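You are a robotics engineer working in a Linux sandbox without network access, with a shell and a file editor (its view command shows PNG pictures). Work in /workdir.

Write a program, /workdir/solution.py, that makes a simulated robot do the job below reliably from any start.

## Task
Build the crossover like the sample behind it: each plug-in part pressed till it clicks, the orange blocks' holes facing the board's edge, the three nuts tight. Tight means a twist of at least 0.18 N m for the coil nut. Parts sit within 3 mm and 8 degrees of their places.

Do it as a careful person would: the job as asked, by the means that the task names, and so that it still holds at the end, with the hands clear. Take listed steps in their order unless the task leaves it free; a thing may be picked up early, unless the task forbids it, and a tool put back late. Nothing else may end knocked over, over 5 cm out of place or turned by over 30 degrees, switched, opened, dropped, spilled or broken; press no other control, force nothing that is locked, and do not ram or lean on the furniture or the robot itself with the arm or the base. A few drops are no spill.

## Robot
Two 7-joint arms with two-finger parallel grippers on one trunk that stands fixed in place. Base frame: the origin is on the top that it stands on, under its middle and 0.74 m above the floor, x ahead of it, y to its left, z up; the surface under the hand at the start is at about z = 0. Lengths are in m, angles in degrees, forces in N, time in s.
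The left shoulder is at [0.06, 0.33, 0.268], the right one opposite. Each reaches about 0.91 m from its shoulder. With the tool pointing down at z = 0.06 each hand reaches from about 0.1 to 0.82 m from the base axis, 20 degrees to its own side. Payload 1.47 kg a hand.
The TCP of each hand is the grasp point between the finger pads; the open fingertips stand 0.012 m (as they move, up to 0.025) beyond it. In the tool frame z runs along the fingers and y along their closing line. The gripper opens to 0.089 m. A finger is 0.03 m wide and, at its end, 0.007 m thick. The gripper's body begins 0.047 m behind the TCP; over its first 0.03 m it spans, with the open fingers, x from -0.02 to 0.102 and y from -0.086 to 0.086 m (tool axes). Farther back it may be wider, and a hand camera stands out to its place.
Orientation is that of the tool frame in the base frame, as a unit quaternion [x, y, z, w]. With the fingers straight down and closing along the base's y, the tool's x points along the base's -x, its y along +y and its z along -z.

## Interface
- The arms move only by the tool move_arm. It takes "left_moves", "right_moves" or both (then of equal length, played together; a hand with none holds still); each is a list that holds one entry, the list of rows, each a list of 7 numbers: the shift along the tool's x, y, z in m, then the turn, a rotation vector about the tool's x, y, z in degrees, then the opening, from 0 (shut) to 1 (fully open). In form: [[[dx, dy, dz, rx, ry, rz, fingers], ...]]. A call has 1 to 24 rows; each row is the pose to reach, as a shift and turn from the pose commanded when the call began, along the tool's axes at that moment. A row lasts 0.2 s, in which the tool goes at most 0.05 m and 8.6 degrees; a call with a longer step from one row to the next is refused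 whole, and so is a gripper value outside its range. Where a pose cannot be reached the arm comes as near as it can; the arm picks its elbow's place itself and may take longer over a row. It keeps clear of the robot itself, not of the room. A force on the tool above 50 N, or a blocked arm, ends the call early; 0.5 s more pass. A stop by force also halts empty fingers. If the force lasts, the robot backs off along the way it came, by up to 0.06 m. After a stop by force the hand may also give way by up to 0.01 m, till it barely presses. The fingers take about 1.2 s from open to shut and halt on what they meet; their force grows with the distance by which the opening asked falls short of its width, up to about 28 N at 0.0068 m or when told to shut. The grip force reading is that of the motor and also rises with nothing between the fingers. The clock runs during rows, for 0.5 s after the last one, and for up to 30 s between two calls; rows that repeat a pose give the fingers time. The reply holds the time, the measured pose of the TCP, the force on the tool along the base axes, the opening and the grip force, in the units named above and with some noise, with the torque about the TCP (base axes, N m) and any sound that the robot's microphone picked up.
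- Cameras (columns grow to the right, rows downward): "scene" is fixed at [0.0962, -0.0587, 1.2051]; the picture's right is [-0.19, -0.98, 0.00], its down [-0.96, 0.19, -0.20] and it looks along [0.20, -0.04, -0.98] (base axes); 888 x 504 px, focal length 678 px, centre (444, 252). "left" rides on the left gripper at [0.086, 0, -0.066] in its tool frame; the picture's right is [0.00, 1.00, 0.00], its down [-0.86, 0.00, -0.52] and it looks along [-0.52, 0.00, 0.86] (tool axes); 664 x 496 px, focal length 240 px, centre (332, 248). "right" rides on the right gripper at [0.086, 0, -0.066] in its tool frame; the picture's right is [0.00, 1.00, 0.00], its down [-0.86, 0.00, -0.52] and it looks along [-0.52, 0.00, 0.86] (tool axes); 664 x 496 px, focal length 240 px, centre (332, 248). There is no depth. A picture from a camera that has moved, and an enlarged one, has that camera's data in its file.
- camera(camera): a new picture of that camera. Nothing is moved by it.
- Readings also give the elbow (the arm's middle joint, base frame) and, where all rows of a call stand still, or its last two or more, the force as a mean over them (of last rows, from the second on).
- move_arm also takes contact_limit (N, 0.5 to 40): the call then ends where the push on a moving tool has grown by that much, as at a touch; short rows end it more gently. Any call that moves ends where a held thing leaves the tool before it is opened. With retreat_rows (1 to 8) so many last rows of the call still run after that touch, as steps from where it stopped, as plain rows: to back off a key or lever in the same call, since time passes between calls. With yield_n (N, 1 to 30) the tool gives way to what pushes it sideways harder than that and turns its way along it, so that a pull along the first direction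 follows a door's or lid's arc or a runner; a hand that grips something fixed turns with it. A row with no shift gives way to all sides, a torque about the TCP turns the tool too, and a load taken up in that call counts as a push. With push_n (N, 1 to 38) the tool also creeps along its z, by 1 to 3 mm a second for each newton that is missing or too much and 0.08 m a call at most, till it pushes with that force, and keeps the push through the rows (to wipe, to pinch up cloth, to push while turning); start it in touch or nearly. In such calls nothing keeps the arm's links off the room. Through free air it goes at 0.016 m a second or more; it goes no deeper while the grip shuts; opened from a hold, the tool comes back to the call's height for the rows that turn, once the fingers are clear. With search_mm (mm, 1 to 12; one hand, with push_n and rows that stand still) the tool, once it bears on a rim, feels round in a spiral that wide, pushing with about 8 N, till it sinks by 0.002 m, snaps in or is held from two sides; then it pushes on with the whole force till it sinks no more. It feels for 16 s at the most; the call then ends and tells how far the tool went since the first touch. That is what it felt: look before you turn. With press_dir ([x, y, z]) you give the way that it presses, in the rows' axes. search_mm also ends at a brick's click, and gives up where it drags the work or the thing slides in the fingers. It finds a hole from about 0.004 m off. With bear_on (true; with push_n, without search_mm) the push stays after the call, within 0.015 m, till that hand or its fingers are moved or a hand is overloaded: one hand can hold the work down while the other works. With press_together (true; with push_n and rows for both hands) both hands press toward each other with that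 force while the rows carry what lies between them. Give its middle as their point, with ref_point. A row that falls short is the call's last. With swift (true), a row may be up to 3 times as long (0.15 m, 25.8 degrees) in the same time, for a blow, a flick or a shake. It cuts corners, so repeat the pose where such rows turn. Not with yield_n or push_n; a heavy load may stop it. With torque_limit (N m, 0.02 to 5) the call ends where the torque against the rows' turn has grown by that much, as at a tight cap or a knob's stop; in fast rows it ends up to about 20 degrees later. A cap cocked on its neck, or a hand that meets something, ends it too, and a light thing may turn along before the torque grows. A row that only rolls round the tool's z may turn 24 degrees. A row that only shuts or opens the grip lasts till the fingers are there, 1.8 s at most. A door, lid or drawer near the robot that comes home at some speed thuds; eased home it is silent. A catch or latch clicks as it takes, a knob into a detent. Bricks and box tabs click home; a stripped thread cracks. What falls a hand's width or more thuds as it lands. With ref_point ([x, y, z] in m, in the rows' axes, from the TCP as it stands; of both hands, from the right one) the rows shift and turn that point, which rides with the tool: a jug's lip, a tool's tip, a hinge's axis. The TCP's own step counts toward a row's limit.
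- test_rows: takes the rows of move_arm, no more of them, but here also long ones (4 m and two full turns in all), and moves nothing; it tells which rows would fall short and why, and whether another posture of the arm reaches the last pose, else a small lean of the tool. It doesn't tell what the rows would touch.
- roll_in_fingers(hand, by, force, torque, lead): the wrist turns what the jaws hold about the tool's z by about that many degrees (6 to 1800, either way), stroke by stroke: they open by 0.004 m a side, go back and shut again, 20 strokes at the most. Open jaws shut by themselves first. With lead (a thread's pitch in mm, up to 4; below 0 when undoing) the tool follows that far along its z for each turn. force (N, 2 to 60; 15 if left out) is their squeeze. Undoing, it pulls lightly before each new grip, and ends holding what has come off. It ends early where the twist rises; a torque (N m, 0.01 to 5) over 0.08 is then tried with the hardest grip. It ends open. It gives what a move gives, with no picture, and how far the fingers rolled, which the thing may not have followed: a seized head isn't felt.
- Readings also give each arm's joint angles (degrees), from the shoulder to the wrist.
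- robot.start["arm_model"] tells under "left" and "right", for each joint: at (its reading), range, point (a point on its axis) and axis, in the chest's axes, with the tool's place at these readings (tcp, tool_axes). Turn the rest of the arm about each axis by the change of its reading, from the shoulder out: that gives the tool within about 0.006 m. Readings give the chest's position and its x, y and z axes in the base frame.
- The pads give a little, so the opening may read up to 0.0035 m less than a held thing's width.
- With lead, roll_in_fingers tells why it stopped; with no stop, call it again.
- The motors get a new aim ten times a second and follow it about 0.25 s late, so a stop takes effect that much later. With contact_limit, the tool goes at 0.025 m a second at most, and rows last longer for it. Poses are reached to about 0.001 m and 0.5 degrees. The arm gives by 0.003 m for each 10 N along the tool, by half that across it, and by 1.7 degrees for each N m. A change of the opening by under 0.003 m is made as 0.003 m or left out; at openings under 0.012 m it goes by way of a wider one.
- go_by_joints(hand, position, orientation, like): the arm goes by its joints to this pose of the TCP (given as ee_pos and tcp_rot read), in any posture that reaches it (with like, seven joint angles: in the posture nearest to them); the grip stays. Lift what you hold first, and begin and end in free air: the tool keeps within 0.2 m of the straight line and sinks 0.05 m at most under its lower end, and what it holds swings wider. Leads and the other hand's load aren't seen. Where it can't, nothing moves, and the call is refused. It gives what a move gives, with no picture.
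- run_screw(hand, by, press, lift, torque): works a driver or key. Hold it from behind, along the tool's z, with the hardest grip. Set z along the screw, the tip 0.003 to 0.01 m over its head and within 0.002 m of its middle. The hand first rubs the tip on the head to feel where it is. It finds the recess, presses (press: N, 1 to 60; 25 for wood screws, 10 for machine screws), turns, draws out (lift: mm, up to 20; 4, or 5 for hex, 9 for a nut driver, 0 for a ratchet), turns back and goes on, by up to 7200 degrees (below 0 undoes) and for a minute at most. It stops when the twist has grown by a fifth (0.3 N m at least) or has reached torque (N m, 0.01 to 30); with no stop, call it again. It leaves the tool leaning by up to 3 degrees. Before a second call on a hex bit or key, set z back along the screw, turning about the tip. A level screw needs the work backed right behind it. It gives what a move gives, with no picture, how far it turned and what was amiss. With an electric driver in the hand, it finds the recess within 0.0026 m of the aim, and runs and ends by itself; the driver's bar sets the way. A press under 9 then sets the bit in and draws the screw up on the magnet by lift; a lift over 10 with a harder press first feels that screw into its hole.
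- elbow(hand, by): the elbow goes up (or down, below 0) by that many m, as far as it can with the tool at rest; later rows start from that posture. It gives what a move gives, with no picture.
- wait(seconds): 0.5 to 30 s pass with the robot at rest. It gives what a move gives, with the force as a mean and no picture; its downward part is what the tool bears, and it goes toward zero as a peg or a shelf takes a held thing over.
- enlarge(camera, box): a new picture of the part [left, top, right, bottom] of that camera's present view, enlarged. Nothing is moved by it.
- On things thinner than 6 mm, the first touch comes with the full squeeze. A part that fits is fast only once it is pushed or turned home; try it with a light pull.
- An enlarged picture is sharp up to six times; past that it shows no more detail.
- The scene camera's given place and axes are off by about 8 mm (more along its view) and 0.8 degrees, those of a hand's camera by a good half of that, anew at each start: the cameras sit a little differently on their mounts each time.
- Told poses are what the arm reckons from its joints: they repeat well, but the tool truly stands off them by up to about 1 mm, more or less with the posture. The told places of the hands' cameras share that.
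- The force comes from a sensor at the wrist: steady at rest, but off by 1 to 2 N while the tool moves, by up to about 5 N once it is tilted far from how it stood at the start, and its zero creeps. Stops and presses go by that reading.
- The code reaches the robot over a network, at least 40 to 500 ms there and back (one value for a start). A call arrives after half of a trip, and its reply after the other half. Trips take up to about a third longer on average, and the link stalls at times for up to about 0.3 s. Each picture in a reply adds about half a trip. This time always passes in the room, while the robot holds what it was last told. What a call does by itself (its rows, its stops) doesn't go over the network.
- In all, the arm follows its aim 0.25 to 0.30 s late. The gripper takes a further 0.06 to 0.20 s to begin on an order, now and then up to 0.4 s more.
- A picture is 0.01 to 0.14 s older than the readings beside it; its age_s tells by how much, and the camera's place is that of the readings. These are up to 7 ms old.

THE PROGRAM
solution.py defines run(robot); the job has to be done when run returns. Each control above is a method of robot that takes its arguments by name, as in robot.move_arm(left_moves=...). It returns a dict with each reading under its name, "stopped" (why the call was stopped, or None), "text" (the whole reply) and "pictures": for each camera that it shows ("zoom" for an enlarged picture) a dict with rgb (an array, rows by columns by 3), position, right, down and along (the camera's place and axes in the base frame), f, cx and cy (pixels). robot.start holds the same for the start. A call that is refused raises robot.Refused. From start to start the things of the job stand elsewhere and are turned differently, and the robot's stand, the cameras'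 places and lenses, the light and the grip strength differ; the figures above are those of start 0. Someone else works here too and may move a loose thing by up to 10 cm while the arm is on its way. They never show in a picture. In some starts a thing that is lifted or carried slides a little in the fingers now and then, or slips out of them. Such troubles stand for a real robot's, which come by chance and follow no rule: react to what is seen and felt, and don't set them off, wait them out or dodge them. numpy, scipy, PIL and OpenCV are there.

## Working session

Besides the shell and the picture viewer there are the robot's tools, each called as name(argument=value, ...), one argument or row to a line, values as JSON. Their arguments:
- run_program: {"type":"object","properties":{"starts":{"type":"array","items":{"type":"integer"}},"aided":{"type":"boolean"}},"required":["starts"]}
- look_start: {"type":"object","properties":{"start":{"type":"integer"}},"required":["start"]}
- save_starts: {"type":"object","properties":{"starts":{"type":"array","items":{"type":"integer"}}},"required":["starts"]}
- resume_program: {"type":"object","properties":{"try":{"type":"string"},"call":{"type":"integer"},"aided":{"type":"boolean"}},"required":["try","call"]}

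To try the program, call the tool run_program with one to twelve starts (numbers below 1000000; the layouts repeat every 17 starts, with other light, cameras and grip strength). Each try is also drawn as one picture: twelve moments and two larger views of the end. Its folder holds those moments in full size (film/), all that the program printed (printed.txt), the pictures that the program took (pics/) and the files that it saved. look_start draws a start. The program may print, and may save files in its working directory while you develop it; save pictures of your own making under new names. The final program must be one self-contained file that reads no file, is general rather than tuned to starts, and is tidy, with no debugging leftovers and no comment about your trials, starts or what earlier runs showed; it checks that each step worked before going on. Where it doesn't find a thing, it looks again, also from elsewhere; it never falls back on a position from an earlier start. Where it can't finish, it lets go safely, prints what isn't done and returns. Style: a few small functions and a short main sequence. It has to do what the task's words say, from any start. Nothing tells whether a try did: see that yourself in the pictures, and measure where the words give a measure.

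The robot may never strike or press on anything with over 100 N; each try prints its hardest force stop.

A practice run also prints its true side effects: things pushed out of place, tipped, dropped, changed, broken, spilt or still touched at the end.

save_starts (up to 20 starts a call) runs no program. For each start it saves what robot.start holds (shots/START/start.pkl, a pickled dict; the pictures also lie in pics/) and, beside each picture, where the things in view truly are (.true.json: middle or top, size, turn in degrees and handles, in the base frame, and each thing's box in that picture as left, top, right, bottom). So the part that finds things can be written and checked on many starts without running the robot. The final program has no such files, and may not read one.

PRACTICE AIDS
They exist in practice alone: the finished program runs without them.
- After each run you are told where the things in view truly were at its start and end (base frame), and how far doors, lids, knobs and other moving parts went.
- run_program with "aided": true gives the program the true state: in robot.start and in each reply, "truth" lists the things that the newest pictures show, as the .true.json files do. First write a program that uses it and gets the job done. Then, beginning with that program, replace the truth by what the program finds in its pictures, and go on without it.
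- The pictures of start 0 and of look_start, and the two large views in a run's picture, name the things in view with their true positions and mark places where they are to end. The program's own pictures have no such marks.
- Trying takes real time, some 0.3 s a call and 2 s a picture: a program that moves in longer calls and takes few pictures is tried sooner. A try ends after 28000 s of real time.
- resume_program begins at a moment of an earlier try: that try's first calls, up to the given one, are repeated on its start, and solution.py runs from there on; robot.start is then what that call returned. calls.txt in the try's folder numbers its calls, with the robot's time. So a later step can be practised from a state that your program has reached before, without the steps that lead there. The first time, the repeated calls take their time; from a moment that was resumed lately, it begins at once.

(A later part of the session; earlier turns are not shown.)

```bash
cd /workdir; cat src/a_geometry.py src/b_parts.py src/c_arm.py
```

```text
"""Assembles the loudspeaker crossover like the sample that stands behind it.

Lengths are in millimetres and angles in degrees; a pose is a 4x4 matrix in the base frame.
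"""
from dataclasses import dataclass
from itertools import chain, islice, pairwise, product

import cv2
import numpy as np
from numpy.linalg import inv, norm
from scipy.optimize import least_squares
from scipy.spatial.transform import Rotation


class Trouble(Exception):
    """A step did not work out: look again and try anew."""


class Astray(Trouble):
    """An arm came to its pose in another posture than was planned."""


# ---------------------------------------------------------------- geometry

def shift(x=0.0, y=0.0, z=0.0):
    pose = np.eye(4)
    pose[:3, 3] = x, y, z
    return pose


def turn(axis, degrees):
    """The turn about a coordinate axis; an array of angles gives a stack of poses."""
    i, j = {"x": (1, 2), "y": (2, 0), "z": (0, 1)}[axis]
    angle = np.radians(degrees)
    pose = np.zeros(np.shape(angle) + (4, 4)) + np.eye(4)
    pose[..., i, i] = pose[..., j, j] = np.cos(angle)
    pose[..., j, i], pose[..., i, j] = np.sin(angle), -np.sin(angle)
    return pose


def pose_of(position, rotation):
    pose = shift(*position)
    pose[:3, :3] = rotation.as_matrix()
    return pose


def nudge(six):
    """The pose for a shift and a rotation vector."""
    return pose_of(six[:3], Rotation.from_rotvec(six[3:], degrees=True))


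def six_of(pose):
    return np.r_[pose[:3, 3], Rotation.from_matrix(pose[:3, :3]).as_rotvec(degrees=True)]


def carry(pose, points):
    return np.asarray(points, float) @ pose[..., :3, :3].swapaxes(-1, -2) + pose[..., None, :3, 3]


def bearing(y, x):
    return np.degrees(np.arctan2(y, x))


def apart(a, b):
    """The level distance between two poses."""
    return norm(a[:2, 3] - b[:2, 3])


def pointing(yaw, tilt):
    """Fingers down, then the hand leaned towards `yaw`; a positive tilt raises the camera's side."""
    return turn("z", yaw) @ turn("y", 180 + tilt)


def prism(pose, length, width, top, rounding=0.0):
    """An obstacle that stands on the table: an upright box with rounded corners."""
    return [*pose[:2, 3], *pose[:2, 0], length / 2 - rounding, width / 2 - rounding, rounding, top]


def gap_to_prisms(points, prisms):
    x, y, cos, sin, half_x, half_y, rounding, top = np.transpose(prisms)
    dx, dy = points[..., :1] - x, points[..., 1:2] - y
    along = np.maximum(abs(dx * cos + dy * sin) - half_x, 0)
    across = np.maximum(abs(dy * cos - dx * sin) - half_y, 0)
    level = np.maximum(np.sqrt(along ** 2 + across ** 2) - rounding, 0)
    return np.sqrt((level ** 2 + np.maximum(points[..., 2:3] - top, 0) ** 2).min(-1))


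def gap_between(balls, others):
    """The narrowest gap between two sets of balls (x, y, z, radius)."""
    offset = balls[..., :, None, :] - others[..., None, :, :] * [1, 1, 1, -1]
    return (norm(offset[..., :3], axis=-1) - offset[..., 3]).min((-1, -2))


def carry_balls(pose, balls):
    centres = carry(pose, balls[:, :3])
    return np.concatenate([centres, np.zeros(centres.shape[:-1] + (1,)) + balls[:, 3:]], -1)


# ---------------------------------------------------------------- the parts and their seats

HALF_TURN = turn("z", [0, 180])
ANY_TURN = turn("z", np.arange(0, 360, 30))


@dataclass(eq=False)
class Kind:
    """A kind of part. Its frame: x along its length, y through its thickness, z from foot to top."""
    name: str
    colour: str
    size: tuple
    alike: np.ndarray  # the turns that leave it as it was
    marks: tuple = ()  # print, screws or holes: (middle, size, share of ink)
    rims: tuple = ()  # a round part's circles: (radius, height above its middle)
    looks: np.ndarray = None  # the turns that leave it looking as it did, if there are more of them

    def __post_init__(self):
        self.size = np.array(self.size, float)
        self.looks = self.alike if self.looks is None else self.looks
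        if self.rims:
            circle = turn("z", np.arange(0, 360, 7.5))[:, :3, 0]
            self.corners = np.vstack([radius * circle + [0, 0, z] for radius, z in self.rims])
        else:
            bevelled = self.size / 2 - 0.6 * (1 - np.eye(3))
            self.corners = np.vstack([bevelled * signs for signs in product((-1, 1), repeat=3)])

    def extent(self, direction):
        """How far the part reaches from its middle along a direction in its own frame."""
        return (self.corners @ direction).max()

    def resting(self, x, y, turned):
        """Its pose on the table."""
        return shift(x, y, self.extent(-turned[2, :3])) @ turned

    def nearest(self, pose, old):
        """Of the poses that look like this one, that which is turned least from an old one."""
        return max(pose @ self.looks, key=lambda other: np.vdot(other[:3, :3], old[:3, :3]))

    def same_way(self, a, b):
        return np.vdot(self.nearest(a, b)[:3, :3], b[:3, :3]) > 2.8

    def flips_needed(self, pose):
        """How many quarter turns it takes to stand the part on its foot."""
        return round(1 - (pose @ self.alike)[:, 2, 2].max())

    def obstacle(self, pose):
        """The prism that holds the part."""
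        level = pose[:2, np.argmin(abs(pose[2, :3]))]
        frame = shift(*pose[:3, 3]) @ turn("z", bearing(level[1], level[0]))
        reach = abs(carry(inv(frame) @ pose, self.corners)).max(0)
        rounding = reach[:2].min() if self.rims and abs(pose[2, 2]) > 0.9 else 0
        return prism(frame, 2 * reach[0], 2 * reach[1], pose[2, 3] + reach[2], rounding)


def printed(name, colour, size, text_height, text_size):
    marks = [((0, y, text_height), text_size, 0.25) for y in (-size[1] / 2, size[1] / 2)]
    return Kind(name, colour, size, HALF_TURN, marks)


def coil(name, width, height):
    return Kind(name, "coil", (width, width, height), np.r_[ANY_TURN, ANY_TURN @ turn("x", 180)],
                rims=[(width / 2, -height / 2), (width / 2, height / 2)])


BLOCK = Kind("terminal block", "orange", (24, 16, 22), turn("z", [0]),
             [((x, 2.5, 11), (3.5, 3, 0), 0.8) for x in (-6, 6)] + [((x, -8, 2.7), (4, 0, 5), 0.8) for x in (-6, 6)])
LINK = Kind("level link", "purple", (21, 13, 21), HALF_TURN,
            looks=np.vstack([HALF_TURN @ turn("y", angle) for angle in (0, 90, 180, 270)]))
RESISTOR = printed("power resistor", "white", (48, 12, 19), 3.3, (34, 0, 3.5))
YELLOW_FILM = printed("yellow film capacitor", "yellow", (38, 18, 31), 9.7, (27, 0, 3.5))
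RED_FILM = printed("red film capacitor", "red", (27, 14, 25), 6.6, (20, 0, 4.5))
CAN = Kind("round capacitor", "blue", (25, 25, 42), ANY_TURN, [((0, 0, 21), (11, 11, 0), 0.8)],
           [(11.7, -21), (12.5, -20), (12.5, 20), (11.7, 21)])
COILS = [coil("large coil", 58, 32), coil("medium coil", 48, 27), coil("small coil", 38, 22)]
NUT = Kind("coil nut", "yellow", (26, 26, 17), ANY_TURN, rims=[(8, -8.5), (12.9, -3.2), (12.9, 7.2)])
KINDS = [BLOCK, LINK, RESISTOR, YELLOW_FILM, RED_FILM, CAN, *COILS, NUT]

# The board's frame: x from IN towards +3 dB, y towards the coils, z = 0 on its top face.
BOARD_SIZE, BOARD_TOP = (299.2, 189.5), 9.6
RIM_HEIGHT, RIM_WALL, SOCKET_PLAY = 6, 2.6, 0.6
LINK_SLOTS = [(42, -68), (80, -68), (118, -68)]
SOCKETS = ([(BLOCK, x, -70, 0) for x in (-122, -70, -18)] + [(LINK, x, y, 90) for x, y in LINK_SLOTS]
           + [(RESISTOR, 112, 10, 0), (RESISTOR, 112, -28, 0), (RED_FILM, 45, -12, 0), (YELLOW_FILM, -12, -12, 0),
              (CAN, -122, -12, 0), (CAN, -70, -12, 0)])
STUDS = list(zip(COILS, (-102, -8, 78), (55, 55, 55)))
STUD_OVER_COIL, THREAD_PITCH, NUT_TURNS = 10.3, 1.0, 6
SAMPLE_ROW_HEIGHT, SAMPLE_EDGE_HEIGHT = 55, 35  # of the blocks on the sloping sample, and of its jutting edge
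SAMPLE_STEPS = [(-22, 75), (12, 122), (55, 172)]  # its height, from so far behind that row on


@dataclass(eq=False)
class Seat:
    """A place on the board and the part that belongs there."""
    kind: Kind
    pose: np.ndarray  # of the seated part, in the board's frame
    entry: float  # how far above that the part meets the rim or the stud
    needs: "Seat" = None
    filled: bool = False
    done: bool = False
    tries: int = 0


@dataclass(eq=False)
class Part:
    """A loose part, as it was seen from `distance` away."""
    kind: Kind
    pose: np.ndarray
    distance: float = 0
    tries: int = 0


def make_seats(link_slot):
    seats = [Seat(kind, shift(x, y, kind.size[2] / 2) @ turn("z", yaw), RIM_HEIGHT)
             for kind, x, y, yaw in SOCKETS if kind is not LINK or (x, y) == link_slot]
    coils = [Seat(kind, shift(x, y, kind.size[2] / 2), kind.size[2] + STUD_OVER_COIL) for kind, x, y in STUDS]
    nuts = [Seat(NUT, seat.pose @ shift(z=(seat.kind.size[2] + NUT.size[2]) / 2), STUD_OVER_COIL, seat) for seat in coils]
    return seats + coils + nuts


# ---------------------------------------------------------------- the arms

LINKS = [(0, 0, 0), (0, 0, 293), (52.5, 0, 0), (-77.5, 0, 342.5), (0, 0, 0), (-76, 0, 97), (0, 0, 150)]
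LINK_BALLS = {
    1: [(0, 65, 0, 58), (0, 60, 70, 54), (0, 20, 135, 56), (0, 0, 195, 54)],
    2: [(0, 0, -50, 54), (35, 35, 0, 60)],
    3: [(0, -60, 0, 60), (-40, -65, 50, 56), (-77, -45, 95, 58), (-77, 0, 140, 52)],
    4: [(0, 0, -150, 50), (0, -45, -85, 36), (0, -62, -40, 40), (0, -45, 0, 48)],
    5: [(0, 0, 0, 48), (-40, 0, 5, 48), (-80, 0, 2, 43), (-76, 0, 40, 44), (-76, 0, 80, 46)],
}
SHOULDER_BALLS, WRIST_BALLS = 4, 8
BODY_BALLS = ([(x, y, -66, 21) for x in (-6, 17) for y in (-34, 0, 34)]
              + [(0, -17, -100, 40), (0, 17, -100, 40), (0, 0, -135, 44), (58, 0, -100, 20), (92, 0, -83, 25)]
              + [(-42, y, z, 18) for y in (-15, 15) for z in (-97, -112)])
FIXED_BALLS = ([(60, y, z, 42 + z / 20) for y in (-330, 330) for z in range(40, 300, 47)]
               + [(0, 0, 30, 50), (0, 0, 90, 45)])
BASES = [prism(shift(60, y), 140, 140, 320, 70) for y in (-330, 330)]
MAST = [prism(shift(), 110, 110, 100, 55), prism(shift(-15), 180, 64, 120), prism(shift(), 50, 50, 2000, 25)]
FIXTURES = BASES + MAST
FINGER_HALF_WIDTH, FINGER_THICKNESS = 16, 7
FULL_OPENING = 89
EASY_TWIST = 60
PARKED = np.array([0, -14, 0, 74, 0, 120, 0.0])
JOINT_EFFORT = np.array([1, 1, 1, 1, 0.6, 0.6, 0.3])
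LEVEL_HAND = np.eye(7) + np.outer([0, -1, 0, 1, 0, 0, 0], np.eye(7)[5])  # the wrist makes up for shoulder and elbow


def fingertips(opening):
    """How far the fingertips stand beyond the TCP."""
    return np.sqrt(55 ** 2 - (opening / 2 - 9) ** 2) - 29.7


def hand_balls(opening):
    finger = ([(x, 3.5, back, 3.5) for x in np.linspace(-13, 13, 5) for back in (3, 9)]
              + [(x, 6.5, back, 7) for x in (-10, 0, 10) for back in (17, 26, 35)]
              + [(0, 8, 46, 11), (0, 20, 60, 13), (0, 30, 74, 13)])
    return np.array([(x, side * (opening / 2 + out), fingertips(opening) - back, radius)
                     for side in (-1, 1) for x, out, back, radius in finger] + BODY_BALLS)


def twist(joints):
    """How far the upper arm and the forearm are rolled."""
    return 0.5 * abs(joints[..., 2]) + 0.4 * abs(joints[..., 4])


class Arm:
    """One arm: its kinematics, its shape, and moves that are checked against the bench."""

    def __init__(self, cell, name):
        self.cell, self.name = cell, name
        model = cell.robot.start["arm_model"][name]
        self.shoulder = 1000 * (np.array(model["point"][0]) + cell.robot.start["chest position"])
        self.signs = np.where(np.arange(7) % 2, 1, np.sign(model["axis"][0][2]))
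        self.limits = np.transpose(model["range"])
        self.mount, self.white = np.eye(4), None  # the camera's corrections
        self.trim = np.eye(4)  # makes the tool's pose agree with the latest picture
        self.trail = []  # the detour by which it came here

    def read(self, key):
        return np.array(self.cell.reading[f"{self.name}_{key}"])

    @property
    def tool(self):
        return pose_of(1000 * self.read("ee_pos"), Rotation.from_quat(self.read("tcp_rot"))) @ self.trim

    @property
    def joints(self):
        return self.read("joint angles") * self.signs

    @property
    def opening(self):
        return 1000 * float(self.read("grip_width"))

    def frames(self, joints):
        """The seven joint frames and the tool's."""
        frame, frames = shift(*self.shoulder), []
        for j, link in enumerate(LINKS):
            frames.append(frame @ turn("zy"[j % 2], joints[..., j]))
            frame = frames[-1] @ shift(*link)
        return frames + [frame @ turn("z", 180)]

    def postures(self, tool):
        """Joint angles that reach a pose, solved in closed form for many angles of the last joint."""
        q7 = np.repeat(np.arange(-162, 163, 3.0), 2)
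        wrist = tool @ turn("z", 180 - q7) @ shift(*-np.add(LINKS[5], LINKS[6]))
        reach = np.einsum("nij,ni->nj", wrist[:, :3, :3], wrist[:, :3, 3] - self.shoulder)
        upper, fore = np.add(LINKS[1], LINKS[2]), np.array(LINKS[3])
        with np.errstate(invalid="ignore"):
            bend = np.arccos(((reach ** 2).sum(1) - upper @ upper - fore @ fore) / (2 * norm(upper) * norm(fore)))
            q4 = np.degrees(bend) + bearing(upper[0], upper[2]) - bearing(fore[0], fore[2])
            span = turn("y", -q4)[:, :3, :3] @ upper + fore
            q5 = np.degrees(np.arcsin(-reach[:, 1] / span[:, 0]))
        q5[1::2] = 180 - q5[1::2]
        q6 = bearing(span[:, 0] * np.cos(np.radians(q5)), span[:, 2]) - bearing(reach[:, 0], reach[:, 2])
        ball = wrist @ turn("y", -q6) @ turn("z", -q5) @ turn("y", -q4)
        q2 = bearing(np.hypot(ball[:, 0, 2], ball[:, 1, 2]), ball[:, 2, 2])
        joints = np.c_[bearing(ball[:, 1, 2], ball[:, 0, 2]), q2, bearing(ball[:, 2, 1], -ball[:, 2, 0]),
                       q4, q5, q6, q7]
        joints = np.r_[joints, joints * [1, -1, 1, 1, 1, 1, 1] + [180, 0, 180, 0, 0, 0, 0]]
        joints = (joints + 180) % 360 - 180
        return joints[self.allowed(joints)]

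    def slack(self, joints):
        return np.minimum(joints - self.limits[0], self.limits[1] - joints).min(-1)

    def allowed(self, joints):
        """Off the joints' ends, with the elbow bent, and the wrist not high over the shoulder."""
        shoulder, elbow = joints[..., 1], joints[..., 3]
        return (self.slack(joints) > 10) & (abs(joints[..., 0]) < 140) & (elbow > 38) & (elbow < 166) & (shoulder > np.where(elbow > 135, -60, -35))

    def strain(self, joints):
        """How awkward a posture is: twisted, near a joint's end or far from the present one."""
        return (twist(joints) + 3 * np.maximum(30 - self.slack(joints), 0)
                + 5 * np.maximum(joints[:, 3] - 150, 0) + 80 * (joints[:, 5] < 0)
                + 0.3 * abs(joints - self.joints) @ JOINT_EFFORT)

    def balls(self, joints, opening):
        """The links and the hand with its load as two sets of balls."""
        frames = self.frames(joints)
        mirror = np.array([1, self.signs[0], 1, 1])
        links = [carry_balls(frames[j], balls * mirror) for j, balls in LINK_BALLS.items()]
        hand = hand_balls(opening)
        if (pick := self.cell.holding) and pick.arm is self:
            hand = np.r_[[[*inv(pick.hold)[:3, 3], norm(pick.kind.size) / 2.3]], hand]
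        return np.concatenate(links, -2), carry_balls(frames[7], hand)

    def room(self, joints, opening, other_joints):
        """The narrowest gap between the arm and anything else, for each posture."""
        links, hand = self.balls(joints, opening)
        other_links, other_hand = self.other.balls(other_joints, self.other.opening)
        moving = np.concatenate([links[:, SHOULDER_BALLS:], hand], 1)
        bulk = moving[:, moving[0, :, 3] > 10]
        fingers = hand[:, :-len(BODY_BALLS)]
        off_bases = gap_to_prisms(fingers, BASES) - fingers[..., 3] - 22 * (fingers[..., 2].min(1, keepdims=True) > 45)
        return np.min([self.cell.gap(moving), gap_between(bulk, np.r_[other_links, other_hand]) - 30,
                       gap_between(hand[:, hand[0, :, 3] > 5], links[:, :-WRIST_BALLS]) - 25, off_bases.min(1)], 0)

    @property
    def other(self):
        return next(arm for arm in self.cell.arms if arm is not self)

    def posture_for(self, tool, opening, margin, rise=0, any_wrist=False):
        """(strain, joints) of the easiest free posture `rise` above a pose from which it sinks onto that pose."""
        if self.cell.gap(carry_balls(tool, hand_balls(opening))) < margin:
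            return None
        low, high = self.postures(tool), self.postures(shift(z=rise) @ tool)
        high = high[(high[:, 5] > 8) | any_wrist]
        if not len(low) or not len(high):
            return None
        high = high[np.argsort(self.strain(high))[::2][:24]]
        change = abs(high[:, None] - low).max(-1)
        room = np.minimum(self.room(high, opening, PARKED), self.room(low[change.argmin(1)], opening, PARKED))
        strain = self.strain(high) + 8 * np.maximum(margin + 6 - room, 0)
        strain[(room < margin) | (change.min(1) > 8 + rise / 3)] = np.inf
        return (strain.min(), high[strain.argmin()]) if np.isfinite(strain.min()) else None

    def way_is_free(self, start, goal):
        """Whether the straight way in joint space keeps a margin, which may shrink towards its ends."""
        way = np.linspace(start, goal, int(abs(goal - start) @ JOINT_EFFORT / 6) + 3)
        hand = self.balls(way, self.opening)[1]
        room = np.minimum(self.room(way, self.opening, self.other.joints), (hand[..., 2] - hand[..., 3]).min(1) - 40)
        gone = np.r_[0, np.cumsum(norm(np.diff(self.frames(way)[7][:, :3, 3], axis=0), axis=1))]
        near_end = [min(room[i], 0) + 0.5 * max(room[i], 0) + 0.1 * abs(gone - gone[i]) for i in (0, -1)]
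        return (room >= np.minimum(np.min(near_end, 0), 18) - 0.1).all()

    def route(self, goal, direct):
        """Postures that lead to the goal, found by growing a tree from either end."""
        if direct and self.way_is_free(self.joints, goal):
            return [goal]
        trees, random = ([[self.joints]], [[goal]]), self.cell.random
        for via in reversed(self.trail):
            if self.way_is_free(trees[0][-1][-1], via):
                trees[0].append(trees[0][-1] + [via])
        for count in range(500):
            spread = 4 + count / 4
            via = self.joints + (0.5 + random.uniform(-0.5, 0.5) * min(spread / 15, 1)) * (goal - self.joints)
            if count > 250:  # a narrow place: feel on from where one of the trees has got to
                spread, via = 35, random.choice([way[-1] for way in trees[count % 2]])
            via += spread * random.normal([0, -0.4, 0, -0.3, 0, 0, 0], [0.6, 0.5, 0.3, 0.5, 0.3, 0.3, 0.6]) @ LEVEL_HAND
            if not self.allowed(via) or self.room(via[None], self.opening, self.other.joints) < 20:
                continue
            ways = [min(tree, key=lambda way: abs(way[-1] - via) @ JOINT_EFFORT) for tree in trees]
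            free = [self.way_is_free(way[-1], via) for way in ways]
            if all(free):
                return ways[0][1:] + [via] + ways[1][::-1]
            if any(free):
                trees[free.index(True)].append(ways[free.index(True)] + [via])
        raise Trouble("found no free way for the arm")

    def swing(self, start, goal):
        """A straight move in joint space; in short pieces where the tool strays, leans far or is refused."""
        frames = self.frames(np.linspace(start, goal, 15))
        path, leans = frames[7][:, :3, 3], frames[7][:, 2, 2].max() > -0.55
        strays = norm(path - np.linspace(path[0], path[-1], 15), axis=1).max() > 150
        sags = path[:, 2].min() < min(path[0, 2], path[-1, 2]) - 35
        step, self.trim = abs(goal - start).max(), np.eye(4)
        if step < 28 or not (leans or strays or sags or min(goal[5], start[5]) < 0):
            try:
                reply = self.cell.call("go_by_joints", hand=self.name, position=(path[-1] / 1000).tolist(),
                                       orientation=Rotation.from_matrix(frames[7][-1, :3, :3]).as_quat().tolist(),
                                       like=(goal * self.signs).tolist())
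            except self.cell.robot.Refused:
                if step < 14:
                    raise
            else:
                if reply["stopped"]:
                    raise Trouble("the arm did not get to where it was sent")
                if norm((self.frames(self.joints)[3] - frames[3][-1])[:3, 3]) > 80:
                    raise Astray
                return
        self.swing(start, (start + goal) / 2)
        self.swing((start + goal) / 2, goal)

    def travel(self, goal):
        for attempt in range(4):
            try:
                way = [self.joints, *self.route(goal, direct=not attempt)]
                self.trail = way[1:-1]
                for start, end in pairwise(way):
                    self.swing(start, end)
                return
            except (self.cell.robot.Refused, Astray):
                continue
        raise Trouble("the arm refused every way")

    def park(self):
        if abs(self.joints - PARKED)[:6].max() > 12:
            self.travel(PARKED)

    def go(self, joints):
        self.other.park()
        self.cell.active = self
        self.travel(joints)

    def slide(self, target, opening, step=30, **options):
        """A short straight move; an opening of 0 holds on with the full grip."""
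        move = six_of(inv(self.tool) @ target)
        count = int(max(norm(move[:3]) / step, norm(move[3:]) / 6)) + 1
        return self.rows([move * (k + 1) / count for k in range(count)], opening, **options)

    def rows(self, moves, opening, **options):
        rows = [[*(move[:3] / 1000), *move[3:], min(opening / FULL_OPENING, 1)] for move in moves]
        return self.cell.call("move_arm", **{f"{self.name}_moves": [np.array(rows).tolist()]}, **options)

    def grip(self, opening):
        return self.rows([np.zeros(6)] * 2, opening)
```

```bash
cd /workdir; cat src/d_vision.py
```

```text
# ---------------------------------------------------------------- vision

CAMERA_MOUNT = shift(86, 0, -66) @ turn("y", -31.2) @ turn("z", 90)
HUES = {"red": (-2, 10), "orange": (20, 12), "yellow": (47, 14), "green": (150, 35), "blue": (226, 16),
        "purple": (268, 24), "white": (45, 0), "coil": (45, 0)}
PLAN_CORNER, PLAN_STEP, PLAN_SHAPE = np.array([-200, -1000]), 1.5, (1340, 740)
COMPASS_TURNS = turn("z", np.arange(0, 360, 15))
COMPASS = COMPASS_TURNS[:, :2, 0]
RESTS = [np.eye(4), turn("x", 90), turn("y", 90)]
ON_TABLE, ANY_WAY = np.eye(6)[[0, 1, 5]], np.eye(6)


def disc(diameter):
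    return cv2.getStructuringElement(cv2.MORPH_ELLIPSE, (int(diameter) | 1,) * 2)


def opened(mask, diameter):
    return cv2.morphologyEx(mask.astype(np.uint8), cv2.MORPH_OPEN, disc(diameter))


def large_patches(mask, side):
    _, labels, stats, _ = cv2.connectedComponentsWithStats(mask)
    return (stats[:, cv2.CC_STAT_AREA] > side ** 2)[labels] & (labels > 0)


def sample_at(image, pixels):
    pixels = np.float32(pixels)
    return cv2.remap(np.float32(image), pixels[..., 0], pixels[..., 1], cv2.INTER_LINEAR, borderValue=(np.nan,) * 3)


def chroma(rgb):
    """Hue and saturation as one complex number."""
    return (rgb @ np.exp(2j * np.pi / 3 * np.arange(3)).astype(np.complex64)) / (rgb.max(-1) + 0.08)


class View:
    """A picture from a hand's camera, with the table's grey as its white."""

    def __init__(self, arm, picture):
        self.arm, self.raw, self.focal = arm, picture["rgb"], picture["f"]
        self.centre = np.array([picture["cx"], picture["cy"]]) - 0.5
        axes = np.transpose([picture["right"], picture["down"], picture["along"]])
        self.told = pose_of(1000 * np.array(picture["position"]), Rotation.from_matrix(axes))
        self.balls = np.vstack([part for each in arm.cell.arms for part in each.balls(each.joints, each.opening)]
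                               + [FIXED_BALLS])

    @property
    def pose(self):
        return self.told @ self.arm.mount

    @property
    def eye(self):
        return self.pose[:3, 3]

    @property
    def rgb(self):
        return cv2.GaussianBlur(np.float32(self.raw / self.arm.white), (0, 0), 0.7)

    def pixels(self, points):
        seen = carry(inv(self.pose), points)
        return seen[..., :2] / np.maximum(seen[..., 2:], 1) * self.focal + self.centre

    def dropped(self, points, z=0.0):
        """Where the lines of sight through these points meet a level."""
        return self.eye[:2] + (points - self.eye)[..., :2] * (self.eye[2] - z) / (self.eye[2] - points[..., 2:])

    def unhidden(self):
        """The pixels that the robot itself does not cover."""
        mask = np.ones(self.raw.shape[:2], np.uint8)
        mask[int(self.centre[1] + 0.74 * self.focal):] = 0
        for ball in self.balls:
            ray = ball[:3] - self.eye
            if ray @ self.pose[:3, 2] > 1.3 * ball[3] + 20 and (ball[3] < 15 or norm(ray) > 130):
                across = np.linalg.svd(ray[None])[2][1:]
                ring = self.pixels(ball[:3] + (1.1 * ball[3] + 1) * COMPASS @ across)
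                cv2.fillConvexPoly(mask, np.int32(ring), 0)
        return mask

    def likeness(self, colour):
        """From 0 on the table and the board to 1 on things of this colour."""
        if colour == "green":
            green = self.rgb @ np.float32([-1, 1, 0])
            return green / np.maximum(cv2.blur(cv2.dilate(green, disc(25)), (25, 25)), 0.35 * np.percentile(green, 97))
        tint = (chroma(self.rgb) * np.exp(-1j * np.radians(HUES[colour][0]))).real
        if HUES[colour][1]:
            return np.clip(tint / 0.35, 0, 1)
        return np.clip(cv2.GaussianBlur(tint, (0, 0), 1.2) / 0.11, -1, 1.3)


class Plan:
    """A view laid flat on the table's plane."""

    def __init__(self, view):
        self.view = view
        grid = shift(*PLAN_CORNER) @ np.diag([PLAN_STEP, PLAN_STEP, 1, 1])
        lens = np.array([[view.focal, 0, view.centre[0]], [0, view.focal, view.centre[1]], [0, 0, 1]])
        warp = lens @ (inv(view.pose) @ grid)[:3, [0, 1, 3]]
        self.rgb, unhidden = [cv2.warpPerspective(image, warp, PLAN_SHAPE[::-1], flags=cv2.INTER_LINEAR | cv2.WARP_INVERSE_MAP)
                              for image in (view.rgb, np.float32(view.unhidden()))]
        y, x = np.ogrid[:PLAN_SHAPE[0], :PLAN_SHAPE[1]]
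        spot = self.cells(view.eye[:2])
        near = np.hypot(x - spot[0], y - spot[1]) * PLAN_STEP < 1.9 * view.eye[2]
        self.seen = (unhidden > 0.99) & near & (warp[2, 0] * x + warp[2, 1] * y + warp[2, 2] > 0)
        self.chroma = chroma(self.rgb)
        self.grey = self.seen & (abs(self.chroma) < 0.16)
        warmth = (self.chroma * np.exp(-1j * np.radians(HUES["white"][0]))).real
        usual = cv2.medianBlur(np.uint8(128 + 500 * np.where(self.grey, warmth, 0)), 75) / 500 - 0.256
        self.pale = self.seen & (cv2.blur(warmth, (3, 3)) - usual > 0.045) & (abs(self.chroma) < 0.3)
        self.table = self.grey & ~self.pale & (self.rgb[..., 1] > 0.55)

    @staticmethod
    def cells(points):
        return (points - PLAN_CORNER) / PLAN_STEP

    def hide(self, corners):
        """Leaves out what a thing with these corners covers."""
        outline = cv2.convexHull(np.int32(np.rint(self.cells(self.view.dropped(corners)))))
        self.seen &= cv2.fillConvexPoly(np.zeros(PLAN_SHAPE, np.uint8), outline, 1) == 0
        self.pale &= self.seen

    def mask(self, colour):
        if colour == "white":
            return self.pale
        if colour == "coil":
            return self.pale | self.mask("orange") | self.mask("yellow")
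        hue, spread = HUES[colour]
        off = np.angle(self.chroma * np.exp(-1j * np.radians(hue)), deg=True)
        return self.seen & (abs(off) < spread) & (abs(self.chroma) > (0.15 if colour == "green" else 0.27))

    def blobs(self, colour, smallest, largest, thinnest=4.5):
        """The convex outlines of this colour's patches between two widths."""
        contours, _ = cv2.findContours(opened(self.mask(colour), thinnest / PLAN_STEP), cv2.RETR_LIST, cv2.CHAIN_APPROX_SIMPLE)
        hulls = [cv2.convexHull(contour)[:, 0] * PLAN_STEP + PLAN_CORNER for contour in contours
                 if cv2.contourArea(contour, oriented=True) < -0.3 * (smallest / PLAN_STEP) ** 2]
        return [hull for hull in hulls if smallest < np.ptp(hull, axis=0).max() < largest]

    def share(self, mask, points):
        return np.nan_to_num(sample_at(mask[..., None].view(np.uint8), self.cells(points)[None])).mean()

    def parts(self, sought):
        """The loose parts that show whole, with the table around them; a poor match will do for the sought kind."""
        found = []
        for colour in {kind.colour for kind in KINDS}:
            for hull in self.blobs(colour, 12, 130):
                middle, reach = hull.mean(0), (hull @ COMPASS.T).argmax(0)
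                ring = hull[reach] + 6 * COMPASS
                if self.share(self.grey, ring) < 0.45 or self.share(self.seen, ring) < 0.8:
                    continue
                inner = (hull[reach] + middle) / 2
                if colour == "coil" and self.share(self.pale, inner) < 0.4 and self.share(self.mask("orange"), inner) < 0.4:
                    continue
                misfit, kind, pose = min(((misfit, kind, pose) for kind in KINDS if kind.colour == colour
                                          for misfit, pose in self.guesses(kind, hull)), key=lambda guess: guess[0])
                distance = norm(self.view.eye - pose[:3, 3])
                if misfit < (1 + distance / 300) * (1.8 if kind is sought else 1):
                    found.append((misfit + 0.6 * (colour == "white"), Part(kind, pose, distance)))
        parts = []
        for _, part in sorted(found, key=lambda entry: entry[0]):
            if all(apart(part.pose, other.pose) > 0.4 * (part.kind.size[1] + other.kind.size[1]) for other in parts):
                parts.append(part)
        return parts

    def guesses(self, kind, hull):
        """(misfit, pose) of the best match of a kind's outline with a patch, for each way that it may rest."""
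        ray = np.r_[hull.mean(0), 0] - self.view.eye
        for rest in RESTS[:2 if kind.rims else 3]:
            pose = kind.resting(0, 0, rest)
            spot = self.view.eye + ray * (1 - pose[2, 3] / self.view.eye[2])
            poses = shift(*spot[:2]) @ turn("z", np.arange(0, 180, 6)) @ pose
            miss = (hull @ COMPASS.T).max(0) - (self.view.dropped(carry(poses, kind.corners)) @ COMPASS.T).max(1)
            offset = miss @ COMPASS * 2 / len(COMPASS)
            miss -= offset @ COMPASS.T + np.clip(miss.mean(1, keepdims=True), -1.5, 0.5)
            misfit = np.sqrt((miss ** 2).mean(1))
            best = misfit.argmin()
            yield misfit[best], shift(*offset[best] * (1 - pose[2, 3] / self.view.eye[2])) @ poses[best]

    def link_slot(self):
        """The slot that the sample's link is in, judged from the row of blocks beside it, and that row's frame."""
        blocks, links = [[self.view.dropped(np.r_[cv2.minAreaRect(np.float32(hull))[0], 0], SAMPLE_ROW_HEIGHT)
                          for hull in self.blobs(colour, 12, 80)] for colour in ("orange", "purple")]
        for first, last, link in product(blocks, blocks, links):
            length = norm(last - first)
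            if 88 < length < 122 and min(norm(block - (first + last) / 2) for block in blocks) < 7:
                row = shift(*first) @ turn("z", bearing(*(last - first)[::-1]))
                along, across, _ = carry(inv(row), [[*link, 0]])[0] * 104 / length
                for slot in LINK_SLOTS:
                    if abs(along - 122 - slot[0]) < 14 and abs(across) < 15:
                        return slot, row @ shift(122)
        return None


def balance_white(view):
    """Takes the table's grey in a picture of the bench's middle as that camera's white."""
    view.arm.white = np.median(view.raw.reshape(-1, 3), 0).mean() * np.ones(3)
    left, top = Plan.cells(np.array([100, -350])).astype(int)
    right, bottom = Plan.cells(np.array([500, 350])).astype(int)
    for _ in range(3):
        plan = Plan(view)
        view.arm.white *= np.median(plan.rgb[top:bottom, left:right][plan.grey[top:bottom, left:right]], 0)


def part_outline(kind):
    """A function that gives a part's silhouette, as short strokes, from where the eye is in the part's frame."""
    def strokes(eye):
        sight = kind.corners - eye
        across = np.linalg.svd(eye[None])[2][1:]
        across[1] *= np.sign(np.cross(*across) @ -eye)
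        flat = np.float32(sight @ across.T / (sight @ -eye)[:, None] * (eye @ eye))
        order = cv2.convexHull(flat, returnPoints=False)[:, 0]
        order = np.r_[order, order[0]]
        run = np.r_[0, np.cumsum(norm(np.diff(flat[order], axis=0), axis=1))]
        stops = np.linspace(0, run[-1] - 0.1, 90)[:, None] + [0, 0.1]
        return np.stack([np.interp(stops, run, axis) for axis in kind.corners[order].T], -1)
    return strokes


def board_outline(eye):
    """The board's edge, sockets and printed rings as strokes that all have green on the same side."""
    def loop(place, half, is_round, green_inside, low, high, raised_inside):
        if is_round:
            outward = COMPASS
            points = outward * half[0]
        else:
            steps = np.linspace(-0.7, 0.7, 6 if half[0] < 50 else 40)
            outward = np.repeat(COMPASS[::6], len(steps), 0)
            points = (outward + np.tile(steps, 4)[:, None] * outward[:, ::-1]) * half
        points, outward = points @ place[:2, :2].T + place[:2, 3], outward @ place[:2, :2].T
        wall_shows = (((eye[:2] - points) * outward).sum(1) > 0) == raised_inside
        start = np.c_[points, np.where(wall_shows, low, high)]
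        return np.stack([start, start + np.c_[outward[:, ::-1] * [0.1, -0.1], 0 * wall_shows] * (1 if green_inside else -1)], 1)

    loops = [loop(np.eye(4), np.divide(BOARD_SIZE, 2), False, True, -1.6, 0, True)]
    for kind, x, y, yaw in SOCKETS:
        place, half = shift(x, y) @ turn("z", yaw), kind.size[:2] / 2 + SOCKET_PLAY
        loops += [loop(place, half, kind.rims, True, 0, RIM_HEIGHT, False),
                  loop(place, half + RIM_WALL, kind.rims, False, 0, RIM_HEIGHT, True)]
    for kind, x, y in STUDS:
        loops += [loop(shift(x, y), kind.size / 2 + out, True, out < 2, 0, 0, True) for out in (0.6, 2.8)]
    return np.vstack(loops)


def fit_edges(view, likeness, outline, pose, freedoms, reaches):
    """Moves a pose till its outline lies on the picture's edges; gives it and the share of the outline that does."""
    for reach in reaches:
        strokes = outline((inv(pose) @ view.pose)[:3, 3])
        start, end = view.pixels(carry(pose, strokes)).swapaxes(0, 1)
        normal = (end - start)[:, ::-1] * [1, -1] / (norm(end - start, axis=1, keepdims=True) + 1e-9)
        scale = view.focal / norm(pose[:3, 3] - view.eye)
        blur = max(1, 0.4 * scale)
        steps = np.arange(-1, 1.001, blur / 3 / (reach * scale + 2 * blur)) * (reach * scale + 2 * blur)
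        profile = sample_at(likeness, start[:, None] + normal[:, None] * steps[:, None])
        shown = np.isfinite(profile).all(1)
        fall = np.nan_to_num(profile[:, :-6] - profile[:, 6:])
        peak = fall.argmax(1)
        weight = np.maximum(fall - 0.6 * fall.max(1, keepdims=True), 0) * (abs(np.arange(fall.shape[1]) - peak[:, None]) < 6)
        target = start + normal * (weight @ steps[3:-3] / (weight.sum(1) + 1e-9))[:, None]
        use = shown & (fall.max(1) > 0.2)
        if use.sum() < 20:
            return pose, 0.0

        def moved(amounts):
            centre = shift(*pose[:3, 3])
            return centre @ nudge(amounts @ freedoms) @ inv(centre) @ pose

        def misses(amounts):
            off = view.pixels(carry(moved(amounts), strokes[use, 0])) - target[use]
            return np.r_[(off * normal[use]).sum(1) / scale, 0.02 * amounts]

        fit = least_squares(misses, np.zeros(len(freedoms)), loss="cauchy", f_scale=max(reach / 4, 0.3), max_nfev=12)
        pose = moved(fit.x)
    return pose, np.exp(-(fit.fun[:use.sum()] / max(0.6, 1 / scale)) ** 2).sum() / shown.sum()


def marks_agree(view, kind, pose):
    """Above zero where the marks that should show on a part so placed do show, below zero where they don't."""
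    rgb, likeness, score = view.rgb, view.likeness(kind.colour), 0.0
    spread = np.random.default_rng(0).uniform(-0.5, 0.5, (1, 400, 3))
    for middle, size, share in kind.marks:
        flat = np.equal(size, 0)
        sight = (inv(pose) @ view.pose)[:3, 3] - middle
        if sight @ (flat * np.sign(middle)) > 0.22 * norm(sight):
            mark = view.pixels(carry(pose, middle + spread * size))
            face = view.pixels(carry(pose, np.where(flat, middle, 0.7 * spread * kind.size)))
            ink = sample_at(rgb, mark).max(-1) < 0.72 * np.percentile(sample_at(rgb, face).max(-1), 70)
            if kind.colour != "white":
                ink |= sample_at(likeness, mark) < 0.55
            score += np.clip(2.5 * ink.mean() / share - 1, -1, 1)
    return score


def fit_part(view, kind, pose, reaches=(5, 2.5, 1.2), freedoms=ON_TABLE):
    return fit_edges(view, view.likeness(kind.colour), part_outline(kind), pose, freedoms, reaches)


def likely_poses(plan, zoom, part):
    """(evidence, pose) for each way that a part may lie, from its outline and its marks."""
    kind, spot, poses = part.kind, plan.view.dropped(part.pose[:3, 3]), []
    patch = min(plan.blobs(kind.colour, 12, 130), key=lambda hull: norm(hull.mean(0) - spot), default=None)
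    if patch is None or norm(patch.mean(0) - spot) > 25:
        return []
    for (_, guess), yaw, over in product(plan.guesses(kind, patch), (0, 90, 180, 270), (0, 180)):
        turned = turn("z", yaw) @ shift(*-guess[:3, 3]) @ guess @ turn("y" if abs(guess[2, 0]) > 0.5 else "x", over)
        if not any(kind.same_way(turned, pose) for pose in poses):
            poses.append(kind.resting(*guess[:2, 3], turned))
    fits = [fit_part(zoom, kind, pose) for pose in poses]
    return [(10 * score + marks_agree(zoom, kind, pose), pose) for pose, score in fits if score > 0.55]


def find_board(plan):
    """The board's pose from a picture that shows most of it, or None."""
    view, fits = plan.view, []
    for hull in plan.blobs("green", 150, 420):
        middle, sides, angle = cv2.minAreaRect(np.float32(view.dropped(np.c_[hull, 0 * hull[:, 0]], BOARD_TOP)))
        if abs(np.sort(sides)[::-1] - BOARD_SIZE).max() < 25:
            for yaw in angle + 90 * (sides[1] > sides[0]) + np.array([0, 180]):
                guess = shift(*middle, BOARD_TOP) @ turn("z", yaw)
                fits.append(fit_edges(view, view.likeness("green"), board_outline, guess, ANY_WAY, (10, 5, 2.5, 1.5)))
    fits.sort(key=lambda fit: -fit[1])
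    return fits[0][0] if fits and fits[0][1] > max(0.3, 1.4 * fits[1][1]) else None


def levelled(pose, z):
    return shift(*pose[:2, 3], z) @ turn("z", bearing(pose[1, 0], pose[0, 0]))


def calibrate(arm, sightings):
    """Corrects the camera's mount so that its (view, board pose) sightings agree; gives that pose, or None."""
    points = np.array([(x, y, 0) for x in (-110, 0, 110) for y in (-70, 70)])
    seen = [view.pixels(carry(pose, points)) for view, pose in sightings]
    start = levelled(sightings[-1][1], BOARD_TOP)

    def misses(guess):
        arm.mount, board = nudge(guess[:6]), start @ nudge(guess[6:] @ ON_TABLE)
        off = [view.pixels(carry(board, points)) - pixels for (view, _), pixels in zip(sightings, seen)]
        return np.r_[np.ravel(off), guess[:6] * [0.3, 0.3, 0.3, 3, 3, 3]]

    best = least_squares(misses, np.zeros(9), loss="soft_l1").x
    if abs(misses(best)[:-6]).max() > 3:
        arm.mount = np.eye(4)
        return None
    return start @ nudge(best[6:] @ ON_TABLE)
```

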